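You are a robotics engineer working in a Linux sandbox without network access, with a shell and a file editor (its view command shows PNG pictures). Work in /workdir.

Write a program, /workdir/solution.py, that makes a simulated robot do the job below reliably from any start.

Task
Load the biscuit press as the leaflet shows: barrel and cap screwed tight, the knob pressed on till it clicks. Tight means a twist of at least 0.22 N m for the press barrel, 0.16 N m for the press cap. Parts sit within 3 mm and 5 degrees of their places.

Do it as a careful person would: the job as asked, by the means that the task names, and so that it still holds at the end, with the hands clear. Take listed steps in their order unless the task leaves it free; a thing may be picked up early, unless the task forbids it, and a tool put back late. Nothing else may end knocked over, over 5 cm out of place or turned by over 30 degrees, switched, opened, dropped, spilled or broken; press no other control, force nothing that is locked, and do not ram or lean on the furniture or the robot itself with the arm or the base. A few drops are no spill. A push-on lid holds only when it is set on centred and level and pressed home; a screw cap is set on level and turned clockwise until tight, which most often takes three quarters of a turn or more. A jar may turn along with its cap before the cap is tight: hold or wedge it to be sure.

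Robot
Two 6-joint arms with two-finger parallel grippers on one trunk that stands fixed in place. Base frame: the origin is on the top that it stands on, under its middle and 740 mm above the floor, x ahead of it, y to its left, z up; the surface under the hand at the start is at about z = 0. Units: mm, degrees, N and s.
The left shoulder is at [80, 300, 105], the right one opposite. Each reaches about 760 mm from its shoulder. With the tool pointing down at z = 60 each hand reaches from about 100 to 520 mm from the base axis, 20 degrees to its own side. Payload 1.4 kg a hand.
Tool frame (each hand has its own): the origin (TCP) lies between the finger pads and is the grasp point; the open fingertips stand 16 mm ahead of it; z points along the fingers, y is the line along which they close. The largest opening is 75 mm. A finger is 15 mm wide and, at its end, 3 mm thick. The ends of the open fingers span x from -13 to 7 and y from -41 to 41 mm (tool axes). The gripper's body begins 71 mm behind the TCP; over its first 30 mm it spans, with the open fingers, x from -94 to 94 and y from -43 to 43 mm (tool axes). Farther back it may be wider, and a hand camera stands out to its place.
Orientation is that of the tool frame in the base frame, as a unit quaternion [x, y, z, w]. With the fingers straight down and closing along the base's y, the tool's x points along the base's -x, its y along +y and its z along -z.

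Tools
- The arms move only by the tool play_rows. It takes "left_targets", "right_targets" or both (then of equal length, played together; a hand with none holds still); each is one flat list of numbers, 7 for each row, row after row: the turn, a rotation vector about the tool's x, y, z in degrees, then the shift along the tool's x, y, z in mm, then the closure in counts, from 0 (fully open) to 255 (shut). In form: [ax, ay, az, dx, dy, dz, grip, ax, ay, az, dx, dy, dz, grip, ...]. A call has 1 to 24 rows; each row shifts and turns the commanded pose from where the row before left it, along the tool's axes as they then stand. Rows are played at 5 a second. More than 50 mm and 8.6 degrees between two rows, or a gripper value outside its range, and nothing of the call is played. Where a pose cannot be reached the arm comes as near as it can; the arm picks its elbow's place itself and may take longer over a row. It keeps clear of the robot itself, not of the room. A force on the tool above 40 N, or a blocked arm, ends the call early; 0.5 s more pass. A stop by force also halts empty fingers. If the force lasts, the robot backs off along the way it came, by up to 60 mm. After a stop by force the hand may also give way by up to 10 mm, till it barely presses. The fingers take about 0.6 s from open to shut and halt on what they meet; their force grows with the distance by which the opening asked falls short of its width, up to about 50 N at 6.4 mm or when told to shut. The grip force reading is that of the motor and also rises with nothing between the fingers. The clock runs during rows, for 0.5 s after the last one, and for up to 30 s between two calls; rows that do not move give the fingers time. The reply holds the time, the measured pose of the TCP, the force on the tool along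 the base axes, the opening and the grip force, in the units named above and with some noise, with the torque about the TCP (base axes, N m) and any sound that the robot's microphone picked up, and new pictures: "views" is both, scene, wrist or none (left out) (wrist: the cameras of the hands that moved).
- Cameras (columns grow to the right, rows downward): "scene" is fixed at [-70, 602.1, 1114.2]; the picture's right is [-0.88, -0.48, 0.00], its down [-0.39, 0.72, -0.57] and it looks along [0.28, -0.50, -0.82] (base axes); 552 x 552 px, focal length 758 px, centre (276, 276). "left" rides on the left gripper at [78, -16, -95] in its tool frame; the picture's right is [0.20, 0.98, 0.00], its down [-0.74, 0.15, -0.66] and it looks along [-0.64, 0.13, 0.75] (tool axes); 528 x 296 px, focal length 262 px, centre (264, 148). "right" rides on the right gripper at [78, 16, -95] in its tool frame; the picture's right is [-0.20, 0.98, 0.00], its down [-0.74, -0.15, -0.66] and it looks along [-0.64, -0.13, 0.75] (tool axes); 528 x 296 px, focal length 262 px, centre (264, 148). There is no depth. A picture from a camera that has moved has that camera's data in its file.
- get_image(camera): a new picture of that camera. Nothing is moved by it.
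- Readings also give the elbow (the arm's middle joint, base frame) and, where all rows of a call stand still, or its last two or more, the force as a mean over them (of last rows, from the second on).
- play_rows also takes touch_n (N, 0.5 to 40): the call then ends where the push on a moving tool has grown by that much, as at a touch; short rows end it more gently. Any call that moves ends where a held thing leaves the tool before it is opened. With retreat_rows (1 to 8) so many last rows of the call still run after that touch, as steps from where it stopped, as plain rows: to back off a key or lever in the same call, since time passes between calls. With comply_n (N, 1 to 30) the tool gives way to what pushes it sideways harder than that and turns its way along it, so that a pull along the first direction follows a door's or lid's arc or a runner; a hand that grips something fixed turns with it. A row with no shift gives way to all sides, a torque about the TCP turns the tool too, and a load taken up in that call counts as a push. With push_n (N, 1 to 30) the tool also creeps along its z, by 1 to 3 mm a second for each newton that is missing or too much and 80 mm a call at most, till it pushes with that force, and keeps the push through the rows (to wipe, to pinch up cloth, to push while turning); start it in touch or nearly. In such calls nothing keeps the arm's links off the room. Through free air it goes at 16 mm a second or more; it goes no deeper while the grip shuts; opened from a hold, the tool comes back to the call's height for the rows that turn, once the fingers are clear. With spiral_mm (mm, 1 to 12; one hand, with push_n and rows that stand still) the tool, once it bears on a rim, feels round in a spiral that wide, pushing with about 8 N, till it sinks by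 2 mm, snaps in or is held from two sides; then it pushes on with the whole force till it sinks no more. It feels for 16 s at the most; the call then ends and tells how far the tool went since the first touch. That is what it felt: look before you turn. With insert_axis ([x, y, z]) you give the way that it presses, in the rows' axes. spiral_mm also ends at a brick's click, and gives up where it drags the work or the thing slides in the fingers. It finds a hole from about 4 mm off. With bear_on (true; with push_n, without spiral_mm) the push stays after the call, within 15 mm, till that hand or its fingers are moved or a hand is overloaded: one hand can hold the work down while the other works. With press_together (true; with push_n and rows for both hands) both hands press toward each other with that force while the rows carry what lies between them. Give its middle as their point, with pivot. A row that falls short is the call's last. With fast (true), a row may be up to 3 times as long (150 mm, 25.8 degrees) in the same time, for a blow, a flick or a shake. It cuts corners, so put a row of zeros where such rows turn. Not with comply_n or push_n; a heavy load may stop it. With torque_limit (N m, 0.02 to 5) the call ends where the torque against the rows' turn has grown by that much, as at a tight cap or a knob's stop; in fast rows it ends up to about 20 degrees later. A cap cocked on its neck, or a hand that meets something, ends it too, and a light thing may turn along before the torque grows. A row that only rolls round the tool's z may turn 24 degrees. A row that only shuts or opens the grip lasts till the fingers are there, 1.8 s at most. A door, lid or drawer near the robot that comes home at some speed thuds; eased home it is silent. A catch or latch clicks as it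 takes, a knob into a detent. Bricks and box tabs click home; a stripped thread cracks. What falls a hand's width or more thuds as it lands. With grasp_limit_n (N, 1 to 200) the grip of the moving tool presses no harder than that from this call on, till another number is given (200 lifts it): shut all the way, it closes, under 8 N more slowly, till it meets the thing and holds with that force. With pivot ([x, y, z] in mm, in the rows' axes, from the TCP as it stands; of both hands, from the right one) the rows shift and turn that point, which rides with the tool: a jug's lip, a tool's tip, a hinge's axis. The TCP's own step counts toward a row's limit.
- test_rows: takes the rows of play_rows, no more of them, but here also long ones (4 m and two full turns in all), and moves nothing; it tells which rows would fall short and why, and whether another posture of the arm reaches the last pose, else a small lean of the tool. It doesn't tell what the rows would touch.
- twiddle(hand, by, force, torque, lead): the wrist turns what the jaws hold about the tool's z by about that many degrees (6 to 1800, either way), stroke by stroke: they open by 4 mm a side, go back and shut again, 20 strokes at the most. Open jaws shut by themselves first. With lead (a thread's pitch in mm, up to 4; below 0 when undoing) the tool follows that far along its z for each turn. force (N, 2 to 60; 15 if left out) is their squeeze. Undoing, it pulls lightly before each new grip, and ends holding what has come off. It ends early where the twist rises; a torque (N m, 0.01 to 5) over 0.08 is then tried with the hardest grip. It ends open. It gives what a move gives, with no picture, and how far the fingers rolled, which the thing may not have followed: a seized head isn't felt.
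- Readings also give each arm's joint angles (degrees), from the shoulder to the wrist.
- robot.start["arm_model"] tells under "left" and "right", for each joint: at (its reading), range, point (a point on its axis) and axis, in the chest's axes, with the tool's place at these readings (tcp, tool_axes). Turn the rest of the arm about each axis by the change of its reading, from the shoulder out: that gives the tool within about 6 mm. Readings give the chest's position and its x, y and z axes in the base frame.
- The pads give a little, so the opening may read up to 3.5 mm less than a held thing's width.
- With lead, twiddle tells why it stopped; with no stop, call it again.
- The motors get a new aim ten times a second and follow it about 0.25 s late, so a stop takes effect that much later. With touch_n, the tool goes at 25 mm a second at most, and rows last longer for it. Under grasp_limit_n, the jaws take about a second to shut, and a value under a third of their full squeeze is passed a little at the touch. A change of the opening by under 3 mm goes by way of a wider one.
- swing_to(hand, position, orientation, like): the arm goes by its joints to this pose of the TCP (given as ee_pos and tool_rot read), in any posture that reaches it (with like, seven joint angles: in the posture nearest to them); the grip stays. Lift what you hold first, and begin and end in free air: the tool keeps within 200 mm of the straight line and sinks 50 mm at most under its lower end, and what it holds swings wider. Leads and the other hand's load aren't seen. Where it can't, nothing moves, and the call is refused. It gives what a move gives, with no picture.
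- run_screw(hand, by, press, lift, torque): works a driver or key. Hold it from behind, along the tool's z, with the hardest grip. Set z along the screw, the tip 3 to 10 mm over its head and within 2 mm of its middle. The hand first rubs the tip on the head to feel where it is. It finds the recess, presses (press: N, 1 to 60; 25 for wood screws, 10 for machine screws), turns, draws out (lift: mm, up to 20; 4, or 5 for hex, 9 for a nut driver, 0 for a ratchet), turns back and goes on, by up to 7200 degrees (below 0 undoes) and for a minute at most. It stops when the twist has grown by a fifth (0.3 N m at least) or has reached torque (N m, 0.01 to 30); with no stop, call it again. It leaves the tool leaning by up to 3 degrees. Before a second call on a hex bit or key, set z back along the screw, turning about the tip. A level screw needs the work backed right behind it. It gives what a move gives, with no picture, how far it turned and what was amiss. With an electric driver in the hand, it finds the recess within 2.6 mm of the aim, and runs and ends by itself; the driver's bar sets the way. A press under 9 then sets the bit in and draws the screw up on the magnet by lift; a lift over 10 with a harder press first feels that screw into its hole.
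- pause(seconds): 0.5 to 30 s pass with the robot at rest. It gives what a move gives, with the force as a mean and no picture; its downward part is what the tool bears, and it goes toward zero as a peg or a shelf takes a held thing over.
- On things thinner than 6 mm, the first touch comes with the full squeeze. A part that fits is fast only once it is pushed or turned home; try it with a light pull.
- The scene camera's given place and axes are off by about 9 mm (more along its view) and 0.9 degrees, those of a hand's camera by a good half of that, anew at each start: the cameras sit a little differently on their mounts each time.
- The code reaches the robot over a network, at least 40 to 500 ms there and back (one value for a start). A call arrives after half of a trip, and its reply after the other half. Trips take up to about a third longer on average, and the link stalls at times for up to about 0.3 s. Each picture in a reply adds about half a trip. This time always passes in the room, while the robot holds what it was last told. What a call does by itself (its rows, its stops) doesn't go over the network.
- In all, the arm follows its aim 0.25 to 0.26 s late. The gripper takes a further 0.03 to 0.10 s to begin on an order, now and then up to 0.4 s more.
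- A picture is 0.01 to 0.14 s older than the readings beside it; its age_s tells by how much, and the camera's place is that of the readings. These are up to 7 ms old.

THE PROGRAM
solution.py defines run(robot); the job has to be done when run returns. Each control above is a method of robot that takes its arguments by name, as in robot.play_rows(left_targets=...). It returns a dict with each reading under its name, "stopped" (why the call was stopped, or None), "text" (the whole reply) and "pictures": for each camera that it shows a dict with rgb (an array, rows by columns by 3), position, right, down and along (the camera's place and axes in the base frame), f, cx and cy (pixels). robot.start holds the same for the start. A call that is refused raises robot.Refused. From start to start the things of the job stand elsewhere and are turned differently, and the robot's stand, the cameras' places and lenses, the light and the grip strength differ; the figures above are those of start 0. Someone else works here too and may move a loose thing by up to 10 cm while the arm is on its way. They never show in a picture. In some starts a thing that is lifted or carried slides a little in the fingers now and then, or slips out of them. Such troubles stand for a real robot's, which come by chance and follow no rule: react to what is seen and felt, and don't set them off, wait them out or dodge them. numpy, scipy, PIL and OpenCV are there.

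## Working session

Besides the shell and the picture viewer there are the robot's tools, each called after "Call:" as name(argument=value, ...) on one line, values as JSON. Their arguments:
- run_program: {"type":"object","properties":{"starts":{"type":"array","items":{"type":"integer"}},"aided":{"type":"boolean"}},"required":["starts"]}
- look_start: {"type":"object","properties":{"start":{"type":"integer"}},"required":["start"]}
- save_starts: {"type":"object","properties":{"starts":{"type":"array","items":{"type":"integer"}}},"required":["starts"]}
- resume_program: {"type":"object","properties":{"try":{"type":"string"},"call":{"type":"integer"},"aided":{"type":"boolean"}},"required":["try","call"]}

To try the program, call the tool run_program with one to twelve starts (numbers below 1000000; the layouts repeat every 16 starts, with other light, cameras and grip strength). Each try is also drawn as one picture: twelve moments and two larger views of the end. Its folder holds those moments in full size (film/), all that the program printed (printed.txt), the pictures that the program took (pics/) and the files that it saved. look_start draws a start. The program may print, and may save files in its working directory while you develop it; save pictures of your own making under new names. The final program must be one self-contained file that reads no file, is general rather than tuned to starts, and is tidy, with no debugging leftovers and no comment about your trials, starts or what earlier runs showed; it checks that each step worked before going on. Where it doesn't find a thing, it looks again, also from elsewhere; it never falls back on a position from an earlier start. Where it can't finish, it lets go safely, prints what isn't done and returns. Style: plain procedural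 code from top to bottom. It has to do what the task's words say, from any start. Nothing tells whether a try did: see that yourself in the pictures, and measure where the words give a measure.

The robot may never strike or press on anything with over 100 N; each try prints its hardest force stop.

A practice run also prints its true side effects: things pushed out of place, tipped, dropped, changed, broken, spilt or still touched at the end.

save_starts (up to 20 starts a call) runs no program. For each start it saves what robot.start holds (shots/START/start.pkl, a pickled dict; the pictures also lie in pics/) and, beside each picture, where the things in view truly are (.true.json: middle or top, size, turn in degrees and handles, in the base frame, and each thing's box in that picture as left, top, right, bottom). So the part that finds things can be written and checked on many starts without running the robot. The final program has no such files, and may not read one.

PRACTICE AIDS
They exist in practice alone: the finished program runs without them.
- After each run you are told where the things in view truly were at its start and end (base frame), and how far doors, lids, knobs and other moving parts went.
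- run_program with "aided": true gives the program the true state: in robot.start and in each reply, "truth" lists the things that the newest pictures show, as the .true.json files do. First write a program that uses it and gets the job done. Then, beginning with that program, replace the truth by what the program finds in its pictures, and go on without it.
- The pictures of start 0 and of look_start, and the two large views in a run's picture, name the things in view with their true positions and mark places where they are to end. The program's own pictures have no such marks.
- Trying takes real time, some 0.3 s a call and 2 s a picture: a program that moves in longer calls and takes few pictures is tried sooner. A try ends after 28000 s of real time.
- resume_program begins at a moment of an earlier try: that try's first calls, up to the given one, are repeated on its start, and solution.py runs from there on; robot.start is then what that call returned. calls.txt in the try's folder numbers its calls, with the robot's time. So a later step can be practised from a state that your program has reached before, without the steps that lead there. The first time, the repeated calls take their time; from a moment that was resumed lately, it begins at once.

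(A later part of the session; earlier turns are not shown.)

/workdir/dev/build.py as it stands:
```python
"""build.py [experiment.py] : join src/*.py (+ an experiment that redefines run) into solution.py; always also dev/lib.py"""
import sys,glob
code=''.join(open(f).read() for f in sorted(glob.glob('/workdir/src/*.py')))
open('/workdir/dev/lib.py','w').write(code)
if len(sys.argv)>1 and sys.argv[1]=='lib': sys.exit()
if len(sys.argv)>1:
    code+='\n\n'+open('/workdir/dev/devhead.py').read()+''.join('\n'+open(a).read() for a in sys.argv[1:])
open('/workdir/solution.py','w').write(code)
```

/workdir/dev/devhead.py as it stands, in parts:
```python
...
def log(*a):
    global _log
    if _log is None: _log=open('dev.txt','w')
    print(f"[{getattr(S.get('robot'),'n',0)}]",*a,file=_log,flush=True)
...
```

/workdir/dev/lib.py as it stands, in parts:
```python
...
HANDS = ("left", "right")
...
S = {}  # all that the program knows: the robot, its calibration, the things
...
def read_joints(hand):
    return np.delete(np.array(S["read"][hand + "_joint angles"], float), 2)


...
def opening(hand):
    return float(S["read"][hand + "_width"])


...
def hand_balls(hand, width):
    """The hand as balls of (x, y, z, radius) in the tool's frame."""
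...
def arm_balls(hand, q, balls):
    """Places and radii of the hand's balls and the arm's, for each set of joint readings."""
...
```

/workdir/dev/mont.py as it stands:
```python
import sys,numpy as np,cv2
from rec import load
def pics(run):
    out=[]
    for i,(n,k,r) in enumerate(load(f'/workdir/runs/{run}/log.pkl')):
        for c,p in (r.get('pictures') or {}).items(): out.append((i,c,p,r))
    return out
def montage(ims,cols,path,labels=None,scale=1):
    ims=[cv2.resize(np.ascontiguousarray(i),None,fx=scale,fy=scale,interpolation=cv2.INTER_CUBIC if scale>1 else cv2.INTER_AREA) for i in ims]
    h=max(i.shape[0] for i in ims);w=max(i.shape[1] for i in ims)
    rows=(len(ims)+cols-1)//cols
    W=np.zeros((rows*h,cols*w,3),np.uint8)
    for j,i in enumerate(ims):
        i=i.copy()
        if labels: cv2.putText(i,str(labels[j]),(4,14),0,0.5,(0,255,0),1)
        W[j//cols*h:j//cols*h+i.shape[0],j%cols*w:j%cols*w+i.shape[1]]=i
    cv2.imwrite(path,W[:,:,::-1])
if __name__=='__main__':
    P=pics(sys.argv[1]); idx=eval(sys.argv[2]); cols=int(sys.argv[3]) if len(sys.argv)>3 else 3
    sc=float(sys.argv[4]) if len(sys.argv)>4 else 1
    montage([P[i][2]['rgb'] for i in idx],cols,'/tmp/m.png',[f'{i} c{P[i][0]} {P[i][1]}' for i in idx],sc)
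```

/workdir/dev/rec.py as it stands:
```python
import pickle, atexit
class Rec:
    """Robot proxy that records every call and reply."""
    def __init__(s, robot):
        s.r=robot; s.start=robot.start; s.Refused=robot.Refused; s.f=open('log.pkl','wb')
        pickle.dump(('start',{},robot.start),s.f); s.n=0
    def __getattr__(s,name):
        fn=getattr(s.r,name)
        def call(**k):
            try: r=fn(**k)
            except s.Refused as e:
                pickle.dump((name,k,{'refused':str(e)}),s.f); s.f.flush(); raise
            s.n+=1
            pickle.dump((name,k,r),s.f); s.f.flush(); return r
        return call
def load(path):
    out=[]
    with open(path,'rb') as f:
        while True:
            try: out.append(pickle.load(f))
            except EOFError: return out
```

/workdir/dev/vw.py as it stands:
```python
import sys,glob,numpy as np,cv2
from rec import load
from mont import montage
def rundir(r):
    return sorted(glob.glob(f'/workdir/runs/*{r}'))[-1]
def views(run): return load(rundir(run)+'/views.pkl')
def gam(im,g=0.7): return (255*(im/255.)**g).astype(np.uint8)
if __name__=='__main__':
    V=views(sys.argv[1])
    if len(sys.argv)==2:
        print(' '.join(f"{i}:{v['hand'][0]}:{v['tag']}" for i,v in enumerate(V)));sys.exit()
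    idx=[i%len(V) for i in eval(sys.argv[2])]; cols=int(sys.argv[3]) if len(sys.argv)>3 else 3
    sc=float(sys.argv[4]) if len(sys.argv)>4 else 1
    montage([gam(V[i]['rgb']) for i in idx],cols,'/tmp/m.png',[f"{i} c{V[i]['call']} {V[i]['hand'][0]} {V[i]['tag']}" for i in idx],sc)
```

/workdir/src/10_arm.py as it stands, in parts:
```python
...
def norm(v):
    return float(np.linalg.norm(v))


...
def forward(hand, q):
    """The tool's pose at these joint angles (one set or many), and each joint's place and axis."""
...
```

```bash
cd /workdir/dev; cat t13.py | head -40; grep -l "would meet the other arm" ../runs/*/dev.txt; grep -h "would meet the other arm" ../runs/0[2-4]*/dev.txt | cut -c1-200 | head -20
```

```text
import sys,pickle,numpy as np
import lib
from lib import *
from vw import rundir
np.set_printoptions(precision=1,suppress=True,linewidth=200)
def loadS(run,call):
    _loadS(run,call);S.setdefault("clicked",False);S.setdefault("shyness",10.0);note_known_table()
def _loadS(run,call):
    S.clear();S.update(pickle.load(open(rundir(run)+f'/S_{call}.pkl','rb')))
def why(hand,q,balls=None):
    balls=body_balls(hand) if balls is None else balls
    points,radii=arm_balls(hand,q[None],balls);points=points[0]
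    beyond=-S["known"][cells(points, PLAN[0, 0], CELL, PLAN.shape[:2])]
    g={'table':points[:,2],'beyond':np.maximum(points[:,2]-BEYOND_HEIGHT,-beyond),'robot':robot_distance(points)-10}
    for t in standing(): g[t['name']]=thing_distance(t,points)
    theirs,sizes=arm_balls(OTHER[hand],read_joints(OTHER[hand])[None],body_balls(OTHER[hand]))
    g['other']=(cdist(points,theirs[0])-sizes).min(1)-15
    o=sorted((float((v-radii).min()),k,int(np.argmin(v-radii))-len(radii)) for k,v in g.items())[:3]
    return q.round(),'room %.0f'%joint_room(q),[(round(a),b,c) for a,b,c in o]
if __name__=='__main__':
  for run,call in (('028_start52',182),('028_start56',248)):
    loadS(run,call)
    print(run,S['barred'],S['things']['ring']['at'])
    for h in HANDS: print(h,why(h,read_joints(h)))
    hand,lean,first,last=stroke_range('barrel');print(hand,lean,first,last)
    gp=on_axis(seat('barrel',1),95);S['grip'][hand]=0
    q=joints_for(hand,*turn_pose('barrel',gp+38*UP,lean+10,(first+last)/2))
    print('goal',why(hand,q)); print('park',why(hand,PARKED))
    print(len(list(islice(clear_ways(hand,q),5))),len(list(islice(clear_ways(hand,PARKED),5))))
../runs/021_start33/dev.txt
../runs/026_start52/dev.txt
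../runs/027_start50/dev.txt
../runs/029_start58/dev.txt
../runs/029_start65/dev.txt
../runs/029_start66/dev.txt
../runs/042_start79/dev.txt
../runs/043_start72/dev.txt
../runs/043_start85/dev.txt
../runs/049_start101/dev.txt
../runs/049_start98/dev.txt
../runs/049_start99/dev.txt
[1]    robot: right hand out of reach, approached as far as the arm can: row 4 (row 4: the arm would meet the other arm; short by 18.0 mm and 2.0 degrees)
[2]    robot: right hand out of reach, approached as far as the arm can: row 1 (row 1: the arm would meet the other arm; short by 13.0 mm and 3.0 degrees)
[81]    robot: right hand out of reach, approached as far as the arm can: row 5 (row 5: the arm would meet the other arm; short by 18.0 mm and 8.0 degrees)
[<function Robot.__getattr__.<locals>.call at 0x7fbacf0d58a0>]  right hand would fall short: row 23, 24 (row 23: the arm would meet the other arm; short by 7.0 mm and 1.0 degrees; another posture of t
[<function Robot.__getattr__.<locals>.call at 0x7fbacf0d58a0>]  right hand would fall short: row 17, 18, 19, 20, 21, 22, 23, 24 (row 17: the arm would meet the other arm; short by 4.0 mm and 1.0 degre
[<function Robot.__getattr__.<locals>.call at 0x7fbacf0d58a0>]  left hand would fall short: row 14, 15, 16, 17, 18, 19, 20, 21, 22, 23, 24 (row 14: the arm would meet the other arm; short by 15.0 mm a
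[113]    robot: left hand would fall short: row 17 (row 17: the arm would meet the other arm; short by 7.0 mm and 0.0 degrees; another posture of the arm reaches the last pose)
[114]    robot: left hand would fall short: row 16 (row 16: the arm would meet the other arm; short by 7.0 mm and 0.0 degrees; another posture of the arm reaches the last pose)
[119]    robot: left hand out of reach, approached as far as the arm can: row 1 (row 1: the arm would meet the other arm; short by 5.0 mm and 0.0 degrees)
[91]    robot: left hand would fall short: row 17 (row 17: the arm would meet the other arm; short by 4.0 mm and 0.0 degrees; another posture of the arm reaches the last pose)
[92]    robot: left hand would fall short: row 17 (row 17: the arm would meet the other arm; short by 4.0 mm and 0.0 degrees; another posture of the arm reaches the last pose)
[93]    robot: left hand would fall short: row 16 (row 16: the arm would meet the other arm; short by 16.0 mm and 0.0 degrees; another posture of the arm reaches the last pose) / right hand would fall
[94]    robot: left hand would fall short: row 15 (row 15: the arm would meet the other arm; short by 14.0 mm and 0.0 degrees; another posture of the arm reaches the last pose) / right hand would fall
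[88]    robot: left hand would fall short: row 18, 19 (row 18: the arm would meet the other arm; short by 6.0 mm and 0.0 degrees; another posture of the arm reaches the last pose)
[89]    robot: left hand would fall short: row 18, 19 (row 18: the arm would meet the other arm; short by 6.0 mm and 0.0 degrees; another posture of the arm reaches the last pose)
[90]    robot: left hand would fall short: row 16, 17, 18 (row 16: the arm would meet the other arm; short by 4.0 mm and 0.0 degrees; another posture of the arm reaches the last pose)
[91]    robot: left hand would fall short: row 15, 16 (row 15: the arm would meet the other arm; short by 13.0 mm and 0.0 degrees; another posture of the arm reaches the last pose)
[89]    robot: left hand would fall short: row 17 (row 17: the arm would meet the other arm; short by 17.0 mm and 0.0 degrees; another posture of the arm reaches the last pose) / right hand would fall
[90]    robot: right hand would fall short: row 13, 14, 15 (row 13: the arm would meet the other arm; short by 6.0 mm and 5.0 degrees; no clear posture reaches the last pose from here; it does with th
[91]    robot: left hand would fall short: row 18 (row 18: the arm would meet the other arm; short by 10.0 mm and 0.0 degrees; another posture of the arm reaches the last pose)
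```

```bash
cd /workdir/dev; python3 build.py lib; cat > t40.py <<'E'
from t13 import *
from vw import load
import glob,os
for d in ('021_start33','026_start52','027_start50','029_start58','029_start65','029_start66','042_start79','043_start72','043_start85','049_start98','049_start101'):
    D=rundir(d)
    try: L=load(D+'/log.pkl')
    except Exception as e: print(d,e);continue
    ss=sorted(glob.glob(D+'/S_*.pkl'))
    if ss: S.clear();S.update(pickle.load(open(ss[0],'rb')))
    else: continue
    k0=0
    for i,(n,k,r) in enumerate(L):
        if n=='play_rows' and 'other arm' in r['text']:
            k0+=1
            if k0>2: break
            S['read'].update(r)
            for err in (0,):
                S['error']={h:np.zeros_like(S['error'][h]) for h in HANDS}
                P={}
                for h in HANDS:
                    pts,rad=arm_balls(h,read_joints(h)[None],hand_balls(h,opening(h)));P[h]=(pts[0],rad)
                G=cdist(P['left'][0],P['right'][0])-P['left'][1][:,None]-P['right'][1]
                a,b=np.unravel_index(G.argmin(),G.shape)
                def nm(h,j):
                    B=hand_balls(h,opening(h));return B[j].round() if j<len(B) else f'link{j-len(B)}'
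                print(d,i,'gap %.0f'%G.min(),nm('left',a),nm('right',b),read_joints('left').round(),read_joints('right').round(),[opening(h) for h in HANDS])
E
OMP_NUM_THREADS=1 python3 t40.py
```

```text
021_start33 1 gap -2 [-85.  18. -81.  11.] [-92. -37. -55.   0.] [ 60. -13. 107.  76.  83. -49.] [78. -3. 97. 64. 90.  7.] [74.2, 74.2]
021_start33 2 gap -2 [-85.  18. -81.  11.] [-92. -37. -55.   0.] [ 60. -13. 107.  76.  83. -49.] [78. -3. 97. 64. 91.  7.] [74.6, 73.9]
026_start52 81 gap 67 link6 [-92. -61. -55.   0.] [ 70.   9. 108.  59.  90. -22.] [ 48. -34. 119.  76.  67. -54.] [48.8, 74.9]
027_start50 [Errno 2] No such file or directory: '/workdir/runs/027_start50/log.pkl'
029_start58 119 gap 66 [ -44.    0. -140.   36.] [-92.  37. -55.   0.] [63. 21. 93. 70. 88. 87.] [ 22.   2. 106.  70.  60. -86.] [48.3, 74.6]
043_start85 91 gap 70 link6 [-92.  62. -55.   0.] [ 60.  13. 104.  66.  87.  21.] [ 27.  13.  79.  73.  60. -82.] [48.5, 75.0]
049_start98 93 gap 66 [ -44.    0. -166.   36.] [-92.  62. -55.   0.] [ 60.  14. 102.  58.  90.  10.] [ 27.  14.  83.  68.  60. -87.] [48.9, 75.0]
049_start101 94 gap 72 [ -44.    0. -166.   36.] [-92.  61. -55.   0.] [ 67.  13. 105.  65.  87. -18.] [ 30. -22. 119.  57.  70. -60.] [48.7, 74.9]
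049_start101 96 gap 72 [ -44.    0. -166.   36.] [-92.  61. -55.   0.] [ 67.  13. 105.  65.  87. -18.] [ 30. -22. 119.  57.  70. -60.] [48.7, 74.9]
```

```bash
cd /workdir/dev; sed -n 1,110p ../src/10_arm.py; cat > t40.py <<'E'
from t13 import *
from vw import load
import glob,os
cases=[]
for d,i in (('026_start52',81),('029_start58',119),('043_start85',91),('049_start98',93),('049_start101',94)):
    D=rundir(d);L=load(D+'/log.pkl');S.clear();S.update(pickle.load(open(sorted(glob.glob(D+'/S_*.pkl'))[0],'rb')))
    S['read'].update(L[i][2]);S['error']={h:np.zeros_like(S['error'][h]) for h in HANDS}
    P={}
    for h in HANDS:
        p,R,J=forward(h,read_joints(h));P[h]={'tcp':p,'elbow':J[2][0],'j4':J[3][0],'j5':J[4][0],'j6':J[5][0],'fore':(J[2][0]+J[3][0])/2,'cam':p+R@[86,0,-103],'back':p+R@[-92,0,-70],'motor':p+R@[-44,0,-130]}
    print(d,{k:v.round() .tolist()for k,v in P['left'].items()});print('     ',{k:v.round().tolist() for k,v in P['right'].items()})
    cases.append({(a,b):norm(P['left'][a]-P['right'][b]) for a in P['left'] for b in P['right']})
for k in sorted(cases[0],key=lambda k:np.mean([c[k] for c in cases]))[:14]: print(k,[round(c[k]) for c in cases])
E
OMP_NUM_THREADS=1 python3 t40.py
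```

```text
"""Load the biscuit press.

The hand cameras are calibrated on the speckle of the table top. The parts are
found by fitting their round shapes to the pictures, stood upright where need
be, and put together in the leaflet's order, each step checked by eye or feel.
"""
import re
from functools import cache
from itertools import islice, product

import cv2
import numpy as np
from scipy.linalg import block_diag
from scipy.ndimage import distance_transform_edt
from scipy.spatial.distance import cdist
from scipy.spatial.transform import Rotation

HANDS = ("left", "right")
SIDE = {"left": 1.0, "right": -1.0}
OTHER = {"left": "right", "right": "left"}
UP = np.array([0.0, 0.0, 1.0])
DOWN = np.diag([-1.0, 1.0, -1.0])

S = {}  # all that the program knows: the robot, its calibration, the things


class Trouble(Exception):
    """A step did not work out."""


class Bump(Trouble):
    """A hand met something that was not known to be there."""


# ---------------------------------------------------------------- geometry

def rot(degrees):
    return cv2.Rodrigues(np.radians(np.asarray(degrees, float)))[0]


def rotvec(matrix):
    return Rotation.from_matrix(matrix).as_rotvec(degrees=True)


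def norm(v):
    return float(np.linalg.norm(v))


def unit(v):
    return np.asarray(v, float) / max(norm(v), 1e-9)


def angle(a, b):
    return float(np.degrees(np.arccos(np.clip(unit(a) @ unit(b), -1, 1))))


def turn_onto(a, b):
    """The shortest turn that takes direction a to direction b."""
    return rot(unit(np.cross(a, b)) * angle(a, b))


def level(bearing):
    return np.array([np.cos(np.radians(bearing)), np.sin(np.radians(bearing)), 0.0])


def bearing_of(v):
    return float(np.degrees(np.arctan2(v[1], v[0])))


def across(axis):
    """Two directions square to an axis and to each other."""
    a = unit(np.cross(axis, UP if abs(axis[2]) < 0.9 else [1.0, 0.0, 0.0]))
    return a, np.cross(axis, a)


def facing(bearing, lean=0.0, bank=0.0):
    """Fingers down, the camera looking along a bearing; lean raises its gaze."""
    return rot([0, 0, bearing]) @ rot([bank, 0, 0]) @ rot([0, -lean, 0]) @ DOWN


# -------------------------------------------------------------- kinematics

JOINT_LOW = np.array([-148.0, -88.0, 2.0, -88.0, 2.0, -118.0])
JOINT_HIGH = np.array([173.0, 118.0, 150.0, 88.0, 178.0, 118.0])
JOINT_ZERO = np.array([0.0, 0.0, 90.0, 90.0, 90.0, 0.0])
JOINT_POINTS = np.array([[0, 0, 0], [20, 0, 105], [20, 0, 369], [265, 0, 429],
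                         [265, 0, 355], [265, 0, 355]], float)
TCP_AT_ZERO = np.array([221.0, 0.0, 188.7])
WRIST_IN_TOOL = np.array([-44.0, 0.0, -166.3])

# How an arm differs from its readings: joint offsets (6), the camera's shift (3)
# and turn (3) on its mount, the give of the joints under weight (3), and the
# tilt (2) and shift (3) of the arm's foot.
ERROR_MEAN = np.array([0] * 12 + [0.35, 0, 0.9, 0, -0.8, 0, 0, -2.0])
ERROR_SPREAD = np.array([2, 0.7, 0.8, 3, 2, 3, 5, 3, 5, 0.5, 0.5, 0.5,
                         0.15, 0.25, 0.2, 0.1, 0.7, 0.5, 0.5, 2.0])
PLAY_SPREAD = np.array([0.1, 0.06, 0.06, 0.12, 0.12, 0.12])


def foot(hand):
    return np.array([60.0, 300.0 * SIDE[hand], 0.0])


def forward(hand, q):
    """The tool's pose at these joint angles (one set or many), and each joint's place and axis."""
    s, turns = SIDE[hand], np.radians(q - JOINT_ZERO)[..., None, None]
    axes = np.array([[0, 0, -s], [0, 1, 0], [0, 1, 0], [0, 1, 0], [s, 0, 0], [0, 0, s]], float)
    R, t, joints = np.eye(3) + 0 * turns[..., 0, :, :], foot(hand), []
    for k, (point, axis) in enumerate(zip(JOINT_POINTS, axes)):
        (x, y, z), turn, place = axis, turns[..., k, :, :], R @ point + t
026_start52 {'tcp': [169.0, 39.0, 64.0], 'elbow': [81.0, 241.0, 366.0], 'j4': [163.0, 10.0, 307.0], 'j5': [164.0, 6.0, 233.0], 'j6': [164.0, 6.0, 233.0], 'fore': [122.0, 126.0, 336.0], 'cam': [170.0, 131.0, 161.0], 'back': [164.0, -48.0, 140.0], 'motor': [165.0, 3.0, 196.0]}
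      {'tcp': [144.0, -157.0, 169.0], 'elbow': [-26.0, -395.0, 324.0], 'j4': [134.0, -218.0, 405.0], 'j5': [150.0, -200.0, 335.0], 'j6': [150.0, -200.0, 335.0], 'fore': [54.0, -306.0, 364.0], 'cam': [175.0, -279.0, 216.0], 'back': [129.0, -114.0, 275.0], 'motor': [146.0, -183.0, 303.0]}
029_start58 {'tcp': [174.0, -33.0, 71.0], 'elbow': [112.0, 199.0, 352.0], 'j4': [225.0, -23.0, 310.0], 'j5': [223.0, -19.0, 236.0], 'j6': [223.0, -19.0, 236.0], 'fore': [168.0, 88.0, 331.0], 'cam': [101.0, -71.0, 178.0], 'back': [262.0, 3.0, 138.0], 'motor': [221.0, -18.0, 199.0]}
      {'tcp': [311.0, -150.0, 114.0], 'elbow': [85.0, -290.0, 369.0], 'j4': [319.0, -197.0, 354.0], 'j5': [323.0, -196.0, 280.0], 'j6': [323.0, -196.0, 280.0], 'fore': [202.0, -244.0, 361.0], 'cam': [349.0, -271.0, 159.0], 'back': [296.0, -110.0, 222.0], 'motor': [318.0, -178.0, 249.0]}
043_start85 {'tcp': [173.0, 55.0, 68.0], 'elbow': [99.0, 232.0, 362.0], 'j4': [222.0, 19.0, 304.0], 'j5': [220.0, 23.0, 230.0], 'j6': [220.0, 23.0, 230.0], 'fore': [161.0, 125.0, 333.0], 'cam': [114.0, 106.0, 177.0], 'back': [250.0, -4.0, 131.0], 'motor': [217.0, 24.0, 194.0]}
      {'tcp': [379.0, -85.0, 181.0], 'elbow': [131.0, -264.0, 362.0], 'j4': [350.0, -151.0, 415.0], 'j5': [367.0, -142.0, 343.0], 'j6': [367.0, -142.0, 343.0], 'fore': [241.0, -207.0, 388.0], 'cam': [415.0, -208.0, 223.0], 'back': [346.0, -53.0, 287.0], 'motor': [366.0, -122.0, 313.0]}
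049_start98 {'tcp': [210.0, 25.0, 67.0], 'elbow': [101.0, 228.0, 361.0], 'j4': [225.0, 14.0, 311.0], 'j5': [229.0, 7.0, 237.0], 'j6': [229.0, 7.0, 237.0], 'fore': [163.0, 121.0, 336.0], 'cam': [150.0, 101.0, 160.0], 'back': [264.0, -39.0, 147.0], 'motor': [231.0, 3.0, 201.0]}
      {'tcp': [392.0, -83.0, 159.0], 'elbow': [136.0, -262.0, 361.0], 'j4': [360.0, -150.0, 392.0], 'j5': [376.0, -142.0, 320.0], 'j6': [376.0, -142.0, 320.0], 'fore': [248.0, -206.0, 376.0], 'cam': [434.0, -202.0, 202.0], 'back': [352.0, -53.0, 263.0], 'motor': [375.0, -122.0, 290.0]}
049_start101 {'tcp': [172.0, 55.0, 60.0], 'elbow': [92.0, 227.0, 362.0], 'j4': [188.0, 3.0, 298.0], 'j5': [187.0, 6.0, 224.0], 'j6': [187.0, 6.0, 224.0], 'fore': [140.0, 115.0, 330.0], 'cam': [171.0, 137.0, 166.0], 'back': [185.0, -39.0, 127.0], 'motor': [184.0, 7.0, 188.0]}
      {'tcp': [272.0, -151.0, 150.0], 'elbow': [-8.0, -339.0, 350.0], 'j4': [209.0, -213.0, 379.0], 'j5': [236.0, -197.0, 312.0], 'j6': [236.0, -197.0, 312.0], 'fore': [100.0, -276.0, 364.0], 'cam': [266.0, -277.0, 195.0], 'back': [247.0, -107.0, 254.0], 'motor': [243.0, -179.0, 281.0]}
('j6', 'back') [131, 117, 158, 139, 132]
('j5', 'back') [131, 117, 158, 139, 132]
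('j4', 'back') [132, 143, 144, 151, 132]
('back', 'tcp') [114, 163, 161, 135, 144]
('motor', 'back') [145, 120, 177, 147, 146]
('back', 'back') [154, 145, 190, 146, 157]
('motor', 'tcp') [164, 181, 196, 187, 185]
('j5', 'tcp') [176, 199, 199, 202, 194]
('j6', 'tcp') [176, 199, 199, 202, 194]
('j4', 'motor') [194, 191, 202, 204, 190]
('j5', 'motor') [202, 185, 222, 202, 202]
('j6', 'motor') [202, 185, 222, 202, 202]
('j4', 'j5') [213, 201, 220, 217, 206]
('j4', 'j6') [213, 201, 220, 217, 206]
```

```bash
cd /workdir/dev; cat > t41.py <<'E'
from t13 import *
from vw import load
import glob,os
out=[]
for D in sorted(glob.glob('/workdir/runs/04[239]_*')+glob.glob('/workdir/runs/029_*')):
    L=load(D+'/log.pkl');ss=sorted(glob.glob(D+'/S_*.pkl'))
    if not ss: continue
    S.clear();S.update(pickle.load(open(ss[0],'rb')));S['error']={h:np.zeros_like(S['error'][h]) for h in HANDS}
    best=[];last=-99
    for i,(n,k,r) in enumerate(L):
        if n!='play_rows': continue
        S['read'].update(r);P={}
        for h in HANDS:
            pts,rad=arm_balls(h,read_joints(h)[None],hand_balls(h,opening(h)));P[h]=(pts[0],rad)
        G=cdist(P['left'][0],P['right'][0])-P['left'][1][:,None]-P['right'][1]
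        a,b=np.unravel_index(G.argmin(),G.shape)
        def nm(h,j):
            B=hand_balls(h,opening(h));return str(B[j].round().astype(int).tolist()) if j<len(B) else f'link{j-len(B)}'
        if G.min()<110:
            e=(round(G.min()),D[-11:],i,nm('left',a),nm('right',b),'other arm' in r['text'])
            if i-last<8 and best: best[-1]=min(best[-1],e)
            else: best.append(e)
            last=i
    out+=best
out.sort()
for e in out[:32]: print(*e)
print(np.histogram([e[0] for e in out],[0,50,60,70,80,90,100,110]))
E
OMP_NUM_THREADS=1 python3 t41.py
```

```text
7 043_start89 158 [-35, -61, -55, 0] [-65, -54, -32, 0] False
11 043_start83 254 [-22, -49, -32, 0] [7, -61, -55, 0] False
12 049_start91 150 [-64, -61, -66, 0] [-79, -58, -44, 0] False
12 49_start100 261 [86, -17, -103, 21] [-85, 0, -81, 11] False
15 49_start100 318 [7, 61, -55, 0] [-92, -56, -55, 0] False
18 043_start86 151 [-64, -61, -66, 0] [-65, -43, -32, 0] False
18 049_start94 149 [-78, -61, -66, 0] [-79, -58, -44, 0] False
20 049_start99 137 [-78, -61, -66, 0] [-65, -54, -32, 0] False
22 029_start63 382 [-7, -40, 16, 0] [-65, 55, -32, 0] False
22 043_start81 197 [-50, -61, -66, 0] [-50, -39, -20, 0] False
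23 029_start60 553 [-65, -47, -32, 0] [-35, 62, -55, 0] False
23 043_start85 197 [-50, -61, -66, 0] [-79, -58, -44, 0] False
24 042_start84 454 [-92, -54, -55, 0] [-92, 37, -55, 0] False
24 043_start74 259 [-92, 56, -55, 0] [7, -61, -55, 0] False
24 043_start89 552 [-26, -26, 0, 0] [-50, 51, -20, 0] False
24 049_start92 242 [86, -17, -103, 21] [-85, -18, -81, 11] False
25 029_start65 310 [-78, -62, -55, 0] [-92, -45, -55, 0] False
25 043_start81 147 [-50, -61, -66, 0] [-50, -39, -20, 0] False
25 049_start90 284 [-92, 56, -55, 0] [7, -61, -55, 0] False
25 49_start100 162 [-78, -61, -66, 0] [-79, -50, -44, 0] False
26 029_start66 242 [-92, 38, -55, 0] [86, 17, -103, 21] False
26 043_start82 328 [-7, -19, 16, 0] [7, 51, -20, 0] False
27 029_start58 205 [-92, 62, -55, 0] [-79, -58, -44, 0] False
27 043_start82 132 [-92, -50, -55, 0] [-92, 37, -55, 0] False
27 043_start83 147 [7, 61, -66, 0] [-79, -29, -44, 0] False
28 029_start64 408 [-92, 38, -55, 0] [86, 17, -103, 21] False
28 029_start66 344 [-85, -36, -81, 11] [-92, 38, -55, 0] False
28 042_start79 253 [-92, -56, -55, 0] [-92, -37, -55, 0] False
28 042_start80 450 [-92, 37, -55, 0] [86, 17, -103, 21] False
28 49_start100 125 [-92, -52, -66, 0] [-92, -37, -55, 0] False
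29 029_start60 394 [-92, 37, -55, 0] [-92, 53, -55, 0] False
29 029_start61 503 [-92, -54, -55, 0] [-21, 61, -55, 0] False
(array([179,  59,  36,  15,   9,   9,   7]), array([  0,  50,  60,  70,  80,  90, 100, 110]))
```

```bash
cd /workdir/dev; cat > t41.py <<'E'
from t13 import *
from vw import load
import glob,os
names=['elbow','fore','fore2','j4','j45','j5','motor','back','plate','cam','tcp','camarm']
def pts(h,q):
    p,R,J=forward(h,q);e,w=J[2][0],J[3][0]
    return np.array([e,(e+w)/2,(e+3*w)/4,w,(w+J[4][0])/2,J[4][0],p+R@[-44,0,-130],p+R@[-92,0,-75],p+R@[-44,0,-80],p+R@[86,0,-103],p,p+R@[30,0,-110]])
ok,bad=[],[]
for D in sorted(glob.glob('/workdir/runs/04[239]_*')+glob.glob('/workdir/runs/02[69]_*')):
    L=load(D+'/log.pkl');ss=sorted(glob.glob(D+'/S_*.pkl'))
    if not ss: continue
    S.clear();S.update(pickle.load(open(ss[0],'rb')));seen=0
    for i,(n,k,r) in enumerate(L):
        if n!='play_rows': continue
        S['read'].update(r);G=cdist(pts('left',read_joints('left')),pts('right',read_joints('right')));G=np.minimum(G,G.T)
        if 'other arm' in r['text']:
            if not seen: bad.append(G)
            seen=1
        elif G.min()<200: ok.append((G,D[-11:],i))
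O=np.array([o[0] for o in ok]);B=np.array(bad);print(O.shape,B.shape)
res=[]
for a in range(len(names)):
    for b in range(a,len(names)):
        res.append(((O[:,a,b]<B[:,a,b].max()).sum(),names[a],names[b],B[:,a,b].round(),np.sort(O[:,a,b])[[0,10,50]].round()))
for r in sorted(res,key=lambda r:r[0])[:10]: print(*r)
E
OMP_NUM_THREADS=1 python3 t41.py
```

```text
(4239, 12, 12) (5, 12, 12)
229 j4 back [133. 142. 145. 132. 151.] [119. 132. 135.]
246 j4 plate [176. 188. 186. 179. 195.] [158. 170. 178.]
328 j45 plate [168. 172. 185. 172. 182.] [150. 155. 164.]
336 j4 motor [194. 191. 202. 190. 204.] [163. 166. 179.]
405 j4 j5 [213. 201. 220. 206. 217.] [170. 172. 187.]
421 j5 tcp [176. 199. 199. 194. 202.] [141. 158. 175.]
441 j45 back [129. 126. 149. 128. 142.] [112. 115. 121.]
448 j4 j45 [229. 199. 227. 216. 219.] [180. 184. 194.]
461 j45 tcp [194. 222. 209. 209. 222.] [148. 168. 191.]
549 j45 motor [194. 184. 209. 192. 199.] [159. 162. 173.]
```

```bash
cd /workdir; sed -n 110,184p src/10_arm.py; cat src/40_shapes.py
```

```text
        (x, y, z), turn, place = axis, turns[..., k, :, :], R @ point + t
        skew = np.array([[0, -z, y], [z, 0, -x], [-y, x, 0]])
        joints.append((place, R @ axis))
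        R = R @ (np.eye(3) + np.sin(turn) * skew + (1 - np.cos(turn)) * (skew @ skew))
        t = place - R @ point
    return R @ TCP_AT_ZERO + t, R @ DOWN, joints


def inverse(hand, p, R):
    """The joint angles for one tool pose or many; nan where it is out of reach."""
    x, y, z = np.moveaxis(p + R @ WRIST_IN_TOOL - foot(hand) - JOINT_POINTS[1, 2] * UP, -1, 0)
    yaw = np.arctan2(y, x)
    ahead = np.cos(yaw)[..., None] * R[..., 0, :] + np.sin(yaw)[..., None] * R[..., 1, :]
    aside = np.cos(yaw)[..., None] * R[..., 1, :] - np.sin(yaw)[..., None] * R[..., 0, :]
    pitch, side = np.arctan2(-ahead[..., 2], -R[..., 2, 2]), np.arcsin(np.clip(aside[..., 2], -1, 1))
    roll = np.arctan2(-aside[..., 0], aside[..., 1])
    out, high = np.hypot(x, y) - 20 + 74 * np.sin(pitch), z + 74 * np.cos(pitch)
    upper, fore = 264.0, np.hypot(245, 60)
    cosine = (out ** 2 + high ** 2 - upper ** 2 - fore ** 2) / (2 * upper * fore)
    bend = np.arccos(np.where(np.abs(cosine) < 0.97, cosine, np.nan))
    shoulder = np.arctan2(out, high) - np.arctan2(fore * np.sin(bend), upper + fore * cosine)
    elbow, s = bend - np.arctan2(245, 60), SIDE[hand]
    return JOINT_ZERO + np.degrees(np.stack([-s * yaw, shoulder, elbow, pitch - shoulder - elbow, s * side, s * roll], -1))


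def joint_errors(hand, q, error):
    p, R, joints = forward(hand, q)
    weight = p + R @ [-40, 0, -110]
    levers = [(weight - at)[..., 0] * axis[..., 1] - (weight - at)[..., 1] * axis[..., 0] for at, axis in joints]
    load = np.stack(levers, -1) / 300
    give = np.r_[0, error[12:15], 0.2, 0] * load + np.array([0, 0, 0, 0.1, 0.12, 0.05]) * np.tanh(load / 0.02)
    return error[:6] + give


def true_pose(hand, p, R, q, error, play):
    """Where the tool truly is when it reads (p, R) at joint angles q."""
    p0, R0, _ = forward(hand, q)
    p1, R1, _ = forward(hand, q + joint_errors(hand, q, error) + play)
    tilt = rot([error[15], error[16], 0])
    p1 = p1 + R1 @ R0.T @ (p - p0)
    return foot(hand) + tilt @ (p1 - foot(hand)) + error[17:20], tilt @ R1 @ R0.T @ R


def joints_for(hand, p, R):
    """The joint readings at which the tool truly has a pose (or many)."""
    error = S["error"][hand]
    tilt = rot([error[15], error[16], 0])
    q = inverse(hand, foot(hand) + (p - error[17:20] - foot(hand)) @ tilt, tilt.T @ R)
    return q - joint_errors(hand, q - error[:6], error) - S["play"][hand]


def joint_room(q):
    """Degrees to the nearest end of a joint's range, or till the wrist comes too near the first joint's axis."""
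    upper, fore, wrist = np.moveaxis(np.cumsum(np.radians(q - JOINT_ZERO)[..., 1:4], -1), -1, 0)
    out = 20 + 264 * np.sin(upper) + 245 * np.cos(fore) + 60 * np.sin(fore) - 74 * np.sin(wrist)
    room = np.minimum(np.minimum(q - JOINT_LOW, JOINT_HIGH - q).min(-1), (out - 70) / 5)
    return np.nan_to_num(room, nan=-99.0)


def read_joints(hand):
    return np.delete(np.array(S["read"][hand + "_joint angles"], float), 2)


def read_pose(hand):
    read = S["read"]
    return np.array(read[hand + "_ee_pos"], float), Rotation.from_quat(read[hand + "_tool_rot"]).as_matrix()


def tool(hand):
    """The tool's true pose now."""
    return true_pose(hand, *read_pose(hand), read_joints(hand), S["error"][hand], S["play"][hand])


def opening(hand):
    return float(S["read"][hand + "_width"])


# ------------------------------------------------------ the things' shapes

# Each part is round. Its section is a polygon of (radius, height) corners.
ROLL = [(0, 0), (19, 0), (21, 2), (21, 28), (19, 30), (0, 30)]
SECTIONS = {
    "ring": [(41, 0), (41, 2), (30, 12.5), (30, 30), (27, 30), (27, 16), (19, 16), (19, 13), (37, 0)],
    "disc": [(0, 0), (25, 0), (25, 2), (0, 2)],
    "barrel": [(26, 0), (26, 12), (26, 98), (26, 110), (23.5, 110), (23.5, 0)],
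    "plain roll": ROLL,
    "cocoa roll": ROLL,
    "plunger": [(0, 0), (22, 0), (22, 12), (6, 12), (6, 103), (4, 105), (0, 105)],
    "cap": [(27, 0), (30, 0), (30, 18.5), (28.5, 20), (10, 20), (10, 24), (6.5, 24), (6.5, 16), (27, 16)],
    "knob": [(7.5, 0), (11, 0), (11, 8), (19, 12.5), (19, 22), (14.5, 26.5), (0, 26.5), (0, 14), (6, 14), (6, 1.5)],
    "stand": [(0, 0), (20, 0), (20, 12), (0, 12)],
}
RED_LINE = (76.5, 79.5)  # the heights of its edges on the barrel
BOARDS = ("first board", "second board")
BASES = (*BOARDS, "stand")  # what parts may rest on; the disc's stand is on a board
SLABS = {BOARDS[0]: (220.0, 130.0, 18.0), BOARDS[1]: (220.0, 130.0, 18.0), "leaflet": (300.0, 420.0, 60.0)}
HEIGHT = {name: float(max(z for _, z in section)) for name, section in SECTIONS.items()}
HEIGHT.update({name: size[2] for name, size in SLABS.items()})
RADIUS = {name: float(max(r for r, _ in section)) for name, section in SECTIONS.items()}
# What a part takes up, as cylinders of (radius, from height, to height).
BULK = {name: [(RADIUS[name], 0, HEIGHT[name])] for name in SECTIONS}
BULK.update(ring=[(41, 0, 3), (38, 3, 6), (34, 6, 10), (30, 10, 30)], plunger=[(22, 0, 12), (6, 12, 105)],
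            cap=[(30, 0, 20), (10, 20, 24)], knob=[(11, 0, 9), (19, 9, 26)])


def new_thing(name, at, R=np.eye(3)):
    """A thing by the middle of its foot and its axes, of which z leads to its top."""
    return {"name": name, "at": np.array(at, float), "R": R}


def axis_of(thing):
    return thing["R"][:, 2]


def on_axis(thing, height):
    return thing["at"] + height * axis_of(thing)


def middle(thing):
    return on_axis(thing, HEIGHT[thing["name"]] / 2)


def shifted(thing, by):
    return dict(thing, at=thing["at"] + by)


def placed(part, p, R):
    """A part given in a frame, with that frame at this pose."""
    return dict(part, at=p + R @ part["at"], R=R @ part["R"])


def in_frame(part, p, R):
    return placed(part, -R.T @ p, R.T)


def members(thing):
    """A thing and, for the ring, all that is built on it."""
    riders = S["press"].values() if thing["name"] == "ring" else ()
    return [thing] + [placed(part, thing["at"], thing["R"]) for part in riders]


def circle(radius, height, n):
    turn = (np.arange(n) + 0.5) * 2 * np.pi / n
    return np.c_[radius * np.cos(turn), radius * np.sin(turn), np.full(n, float(height))]


def corner_points(thing, n=16):
    name = thing["name"]
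    if name in SLABS:
        points = np.array([(x, y, z) for z in (1, 0) for x, y in ((.5, .5), (-.5, .5), (-.5, -.5), (.5, -.5))])
        return thing["at"] + (points * SLABS[name]) @ thing["R"].T
    return thing["at"] + np.concatenate([circle(r, z, n) for r, z in SECTIONS[name] if r > 0]) @ thing["R"].T


def cylinder_distance(local, radius, low, high):
    out = np.hypot(local[..., 0], local[..., 1]) - radius
    over = np.abs(local[..., 2] - (low + high) / 2) - (high - low) / 2
    return np.hypot(np.maximum(out, 0), np.maximum(over, 0)) + np.minimum(np.maximum(out, over), 0)


def box_distance(local, size):
    out = np.abs(local - size[2] / 2 * UP) - np.array(size) / 2
    return np.linalg.norm(np.maximum(out, 0), axis=-1) + np.minimum(out.max(-1), 0)


def thing_distance(thing, points):
    local = (points - thing["at"]) @ thing["R"]
    if thing["name"] in SLABS:
        return box_distance(local, SLABS[thing["name"]])
    return np.min([cylinder_distance(local, *c) for c in BULK[thing["name"]]], 0)


@cache
def solid(name):
    """A part's section as a grid of quarter millimetres, a little thinned."""
    grid = np.zeros((480, 200), np.uint8)
    cv2.fillPoly(grid, [np.round(4 * np.array(SECTIONS[name]) + [0, 4]).astype(np.int32)], 1)
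    return cv2.erode(grid, np.ones((3, 3), np.uint8)) > 0


def hidden_by(thing, points, eye):
    """Which of these points a thing hides from the eye."""
    way = (eye - points) / np.linalg.norm(eye - points, axis=1, keepdims=True)
    if thing["name"] in SLABS:
        return thing_distance(thing, points[:, None] + way[:, None] * np.arange(5, 150, 6)[:, None]).min(1) < 0
    if thing["name"] == "barrel":
        return np.zeros(len(points), bool)
    points, way = (points - thing["at"]) @ thing["R"], way @ thing["R"]
    nearest = np.maximum(((HEIGHT[thing["name"]] / 2 * UP - points) * way).sum(1) - 56, 1)
    local = points[:, None] + way[:, None] * (nearest[:, None] + np.arange(0, 100, 1.8))[:, :, None]
    column = np.minimum(4 * np.hypot(local[..., 0], local[..., 1]) + 0.5, 199).astype(int)
    return solid(thing["name"])[np.clip(4 * local[..., 2] + 4.5, 0, 479).astype(int), column].any(1)


def straight_edge(start, run, spacing):
    n = int(norm(run) / spacing) + 1
    return start + (np.arange(n)[:, None] + 0.5) / n * run, np.tile(unit(run), (n, 1))


def outline(thing, eye, spacing=4.0):
    """Points on a thing's edges as seen from a place, and the edges' directions."""
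    name = thing["name"]
    if name in SLABS:
        top = corner_points(thing)[:4]
        edges = [straight_edge(a, b - a, 2 * spacing) for a, b in zip(top, np.roll(top, 1, 0))]
        return tuple(np.concatenate(e) for e in zip(*edges))
    section, eye, edges = SECTIONS[name], (eye - thing["at"]) @ thing["R"], []
    for (r0, z0), (r1, z1) in zip(section, section[1:] + section[:1]):
        if r0 > 0:
            rim = circle(r0, z0, int(6.3 * r0 / spacing) + 3)
            edges.append((rim, rim[:, [1, 0, 2]] * [-1 / r0, 1 / r0, 0]))
        if abs(z1 - z0) > 3 and r0 > 0:
            cosine = (r0 - (r1 - r0) * (z0 - eye[2]) / (z1 - z0)) / (np.hypot(eye[0], eye[1]) + 1e-6)
            for side in (1, -1) if abs(cosine) < 1 else ():
                out = level(bearing_of(eye) + side * np.degrees(np.arccos(cosine)))
                edges.append(straight_edge(r0 * out + z0 * UP, (r1 - r0) * out + (z1 - z0) * UP, spacing))
    for height in RED_LINE if name == "barrel" else ():
        rim = circle(RADIUS[name], height, int(200 / spacing))
        rim = rim[rim[:, :2] @ eye[:2] > RADIUS[name] ** 2]
        edges.append((rim, rim[:, [1, 0, 2]] * [-1 / RADIUS[name], 1 / RADIUS[name], 0]))
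    points, directions = (np.concatenate(e) for e in zip(*edges))
    return thing["at"] + points @ thing["R"].T, directions @ thing["R"].T


def in_the_way(thing, view, others):
    """Those of the others that come near the line from the camera to a thing."""
    line = middle(thing) + np.linspace(0, 1, 30)[:, None] * (view["c"] - middle(thing))
    size = max(HEIGHT[thing["name"]] / 2, RADIUS.get(thing["name"], 150)) + 60 * (len(members(thing)) > 2)
    return [other for other in others + view.get("held", [])
            if other["name"] != thing["name"] and thing_distance(other, line).min() < size]


def seen_edges(thing, view, others, spacing):
    """The points of a thing's outline that neither it nor the others hide, and their directions."""
    edges = [outline(part, view["c"], spacing) for part in members(thing)
             if part is thing or part["name"] in ("barrel", "cap")]
    points, directions = (np.concatenate(e) for e in zip(*edges))
    shown = (points - view["c"]) @ view["R"][:, 2] > 20
    for other in others + members(thing) * (thing["name"] not in SLABS):
        shown[shown] = ~hidden_by(other, points[shown], view["c"])
    return points[shown], directions[shown]


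def fit_thing(thing, views, others, spread, axes=np.eye(3), widths=(4, 3, 2, 2, 1.5, 1.2)):
    """Fit a thing's outline to the views' edges, but for what the others hide.

    spread tells how far its middle may shift along the given axes and turn about
    them. The result tells in "fit" how well its outline is borne out.
    """
    start, moved, fitted = middle(thing), np.zeros(6), dict(thing)
    frame = block_diag(axes, axes)
    prior = frame @ np.diag(np.asarray(spread, float) ** -2) @ frame.T
    hiding = [in_the_way(thing, view, others) for view in views]
    for width in widths:
        H, g = prior.copy(), -prior @ moved
        for view, hiders in zip(views, hiding):
            points, directions = seen_edges(fitted, view, hiders, 4.0)
            pixels, normals, slopes = edge_normals(view, points, directions)
            shown = in_sight(view, pixels)
            if shown.sum() < 8:
                continue
            miss, clear = find_edges(view, pixels[shown], normals[shown], width)
            J = np.c_[slopes[shown], np.radians(np.cross(points[shown] - middle(fitted), slopes[shown]))]
            near = clear / (1 + (2 * miss / width) ** 2)
            H += (J.T * near) @ J / width ** 2
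            g += J.T @ (near * miss) / width ** 2
        moved += np.linalg.solve(H, g)
        R = rot(moved[3:]) @ thing["R"]
        fitted.update(R=R, at=start + moved[:3] - HEIGHT[thing["name"]] / 2 * R[:, 2])
    return search_thing(fitted, views, others, np.zeros((1, 3)), 4.0)


def search_thing(thing, views, others, shifts, spacing=8.0):
    """The thing shifted, by one of the given shifts, to where its outline agrees best with the views."""
    total, count = np.zeros(len(shifts)), np.zeros(len(shifts))
    for view in views:
        points, directions = seen_edges(thing, view, in_the_way(thing, view, others), spacing)
        if len(points):
            pixels = project(view, points + shifts[:, None])
            shown = in_sight(view, pixels)
            total += (edge_agreement(view, pixels, edge_normals(view, points, directions)[1]) * shown).sum(1)
            count += shown.sum(1)
    agreement = total / (count + 160 / spacing)
    return dict(shifted(thing, shifts[np.argmax(agreement)]), fit=float(agreement.max()))


def level_shifts(reach, step):
    x, y = np.mgrid[-reach:reach + 0.1:step, -reach:reach + 0.1:step].reshape(2, -1)
    return np.c_[x, y, 0 * x][np.hypot(x, y) <= reach + 0.1]
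```

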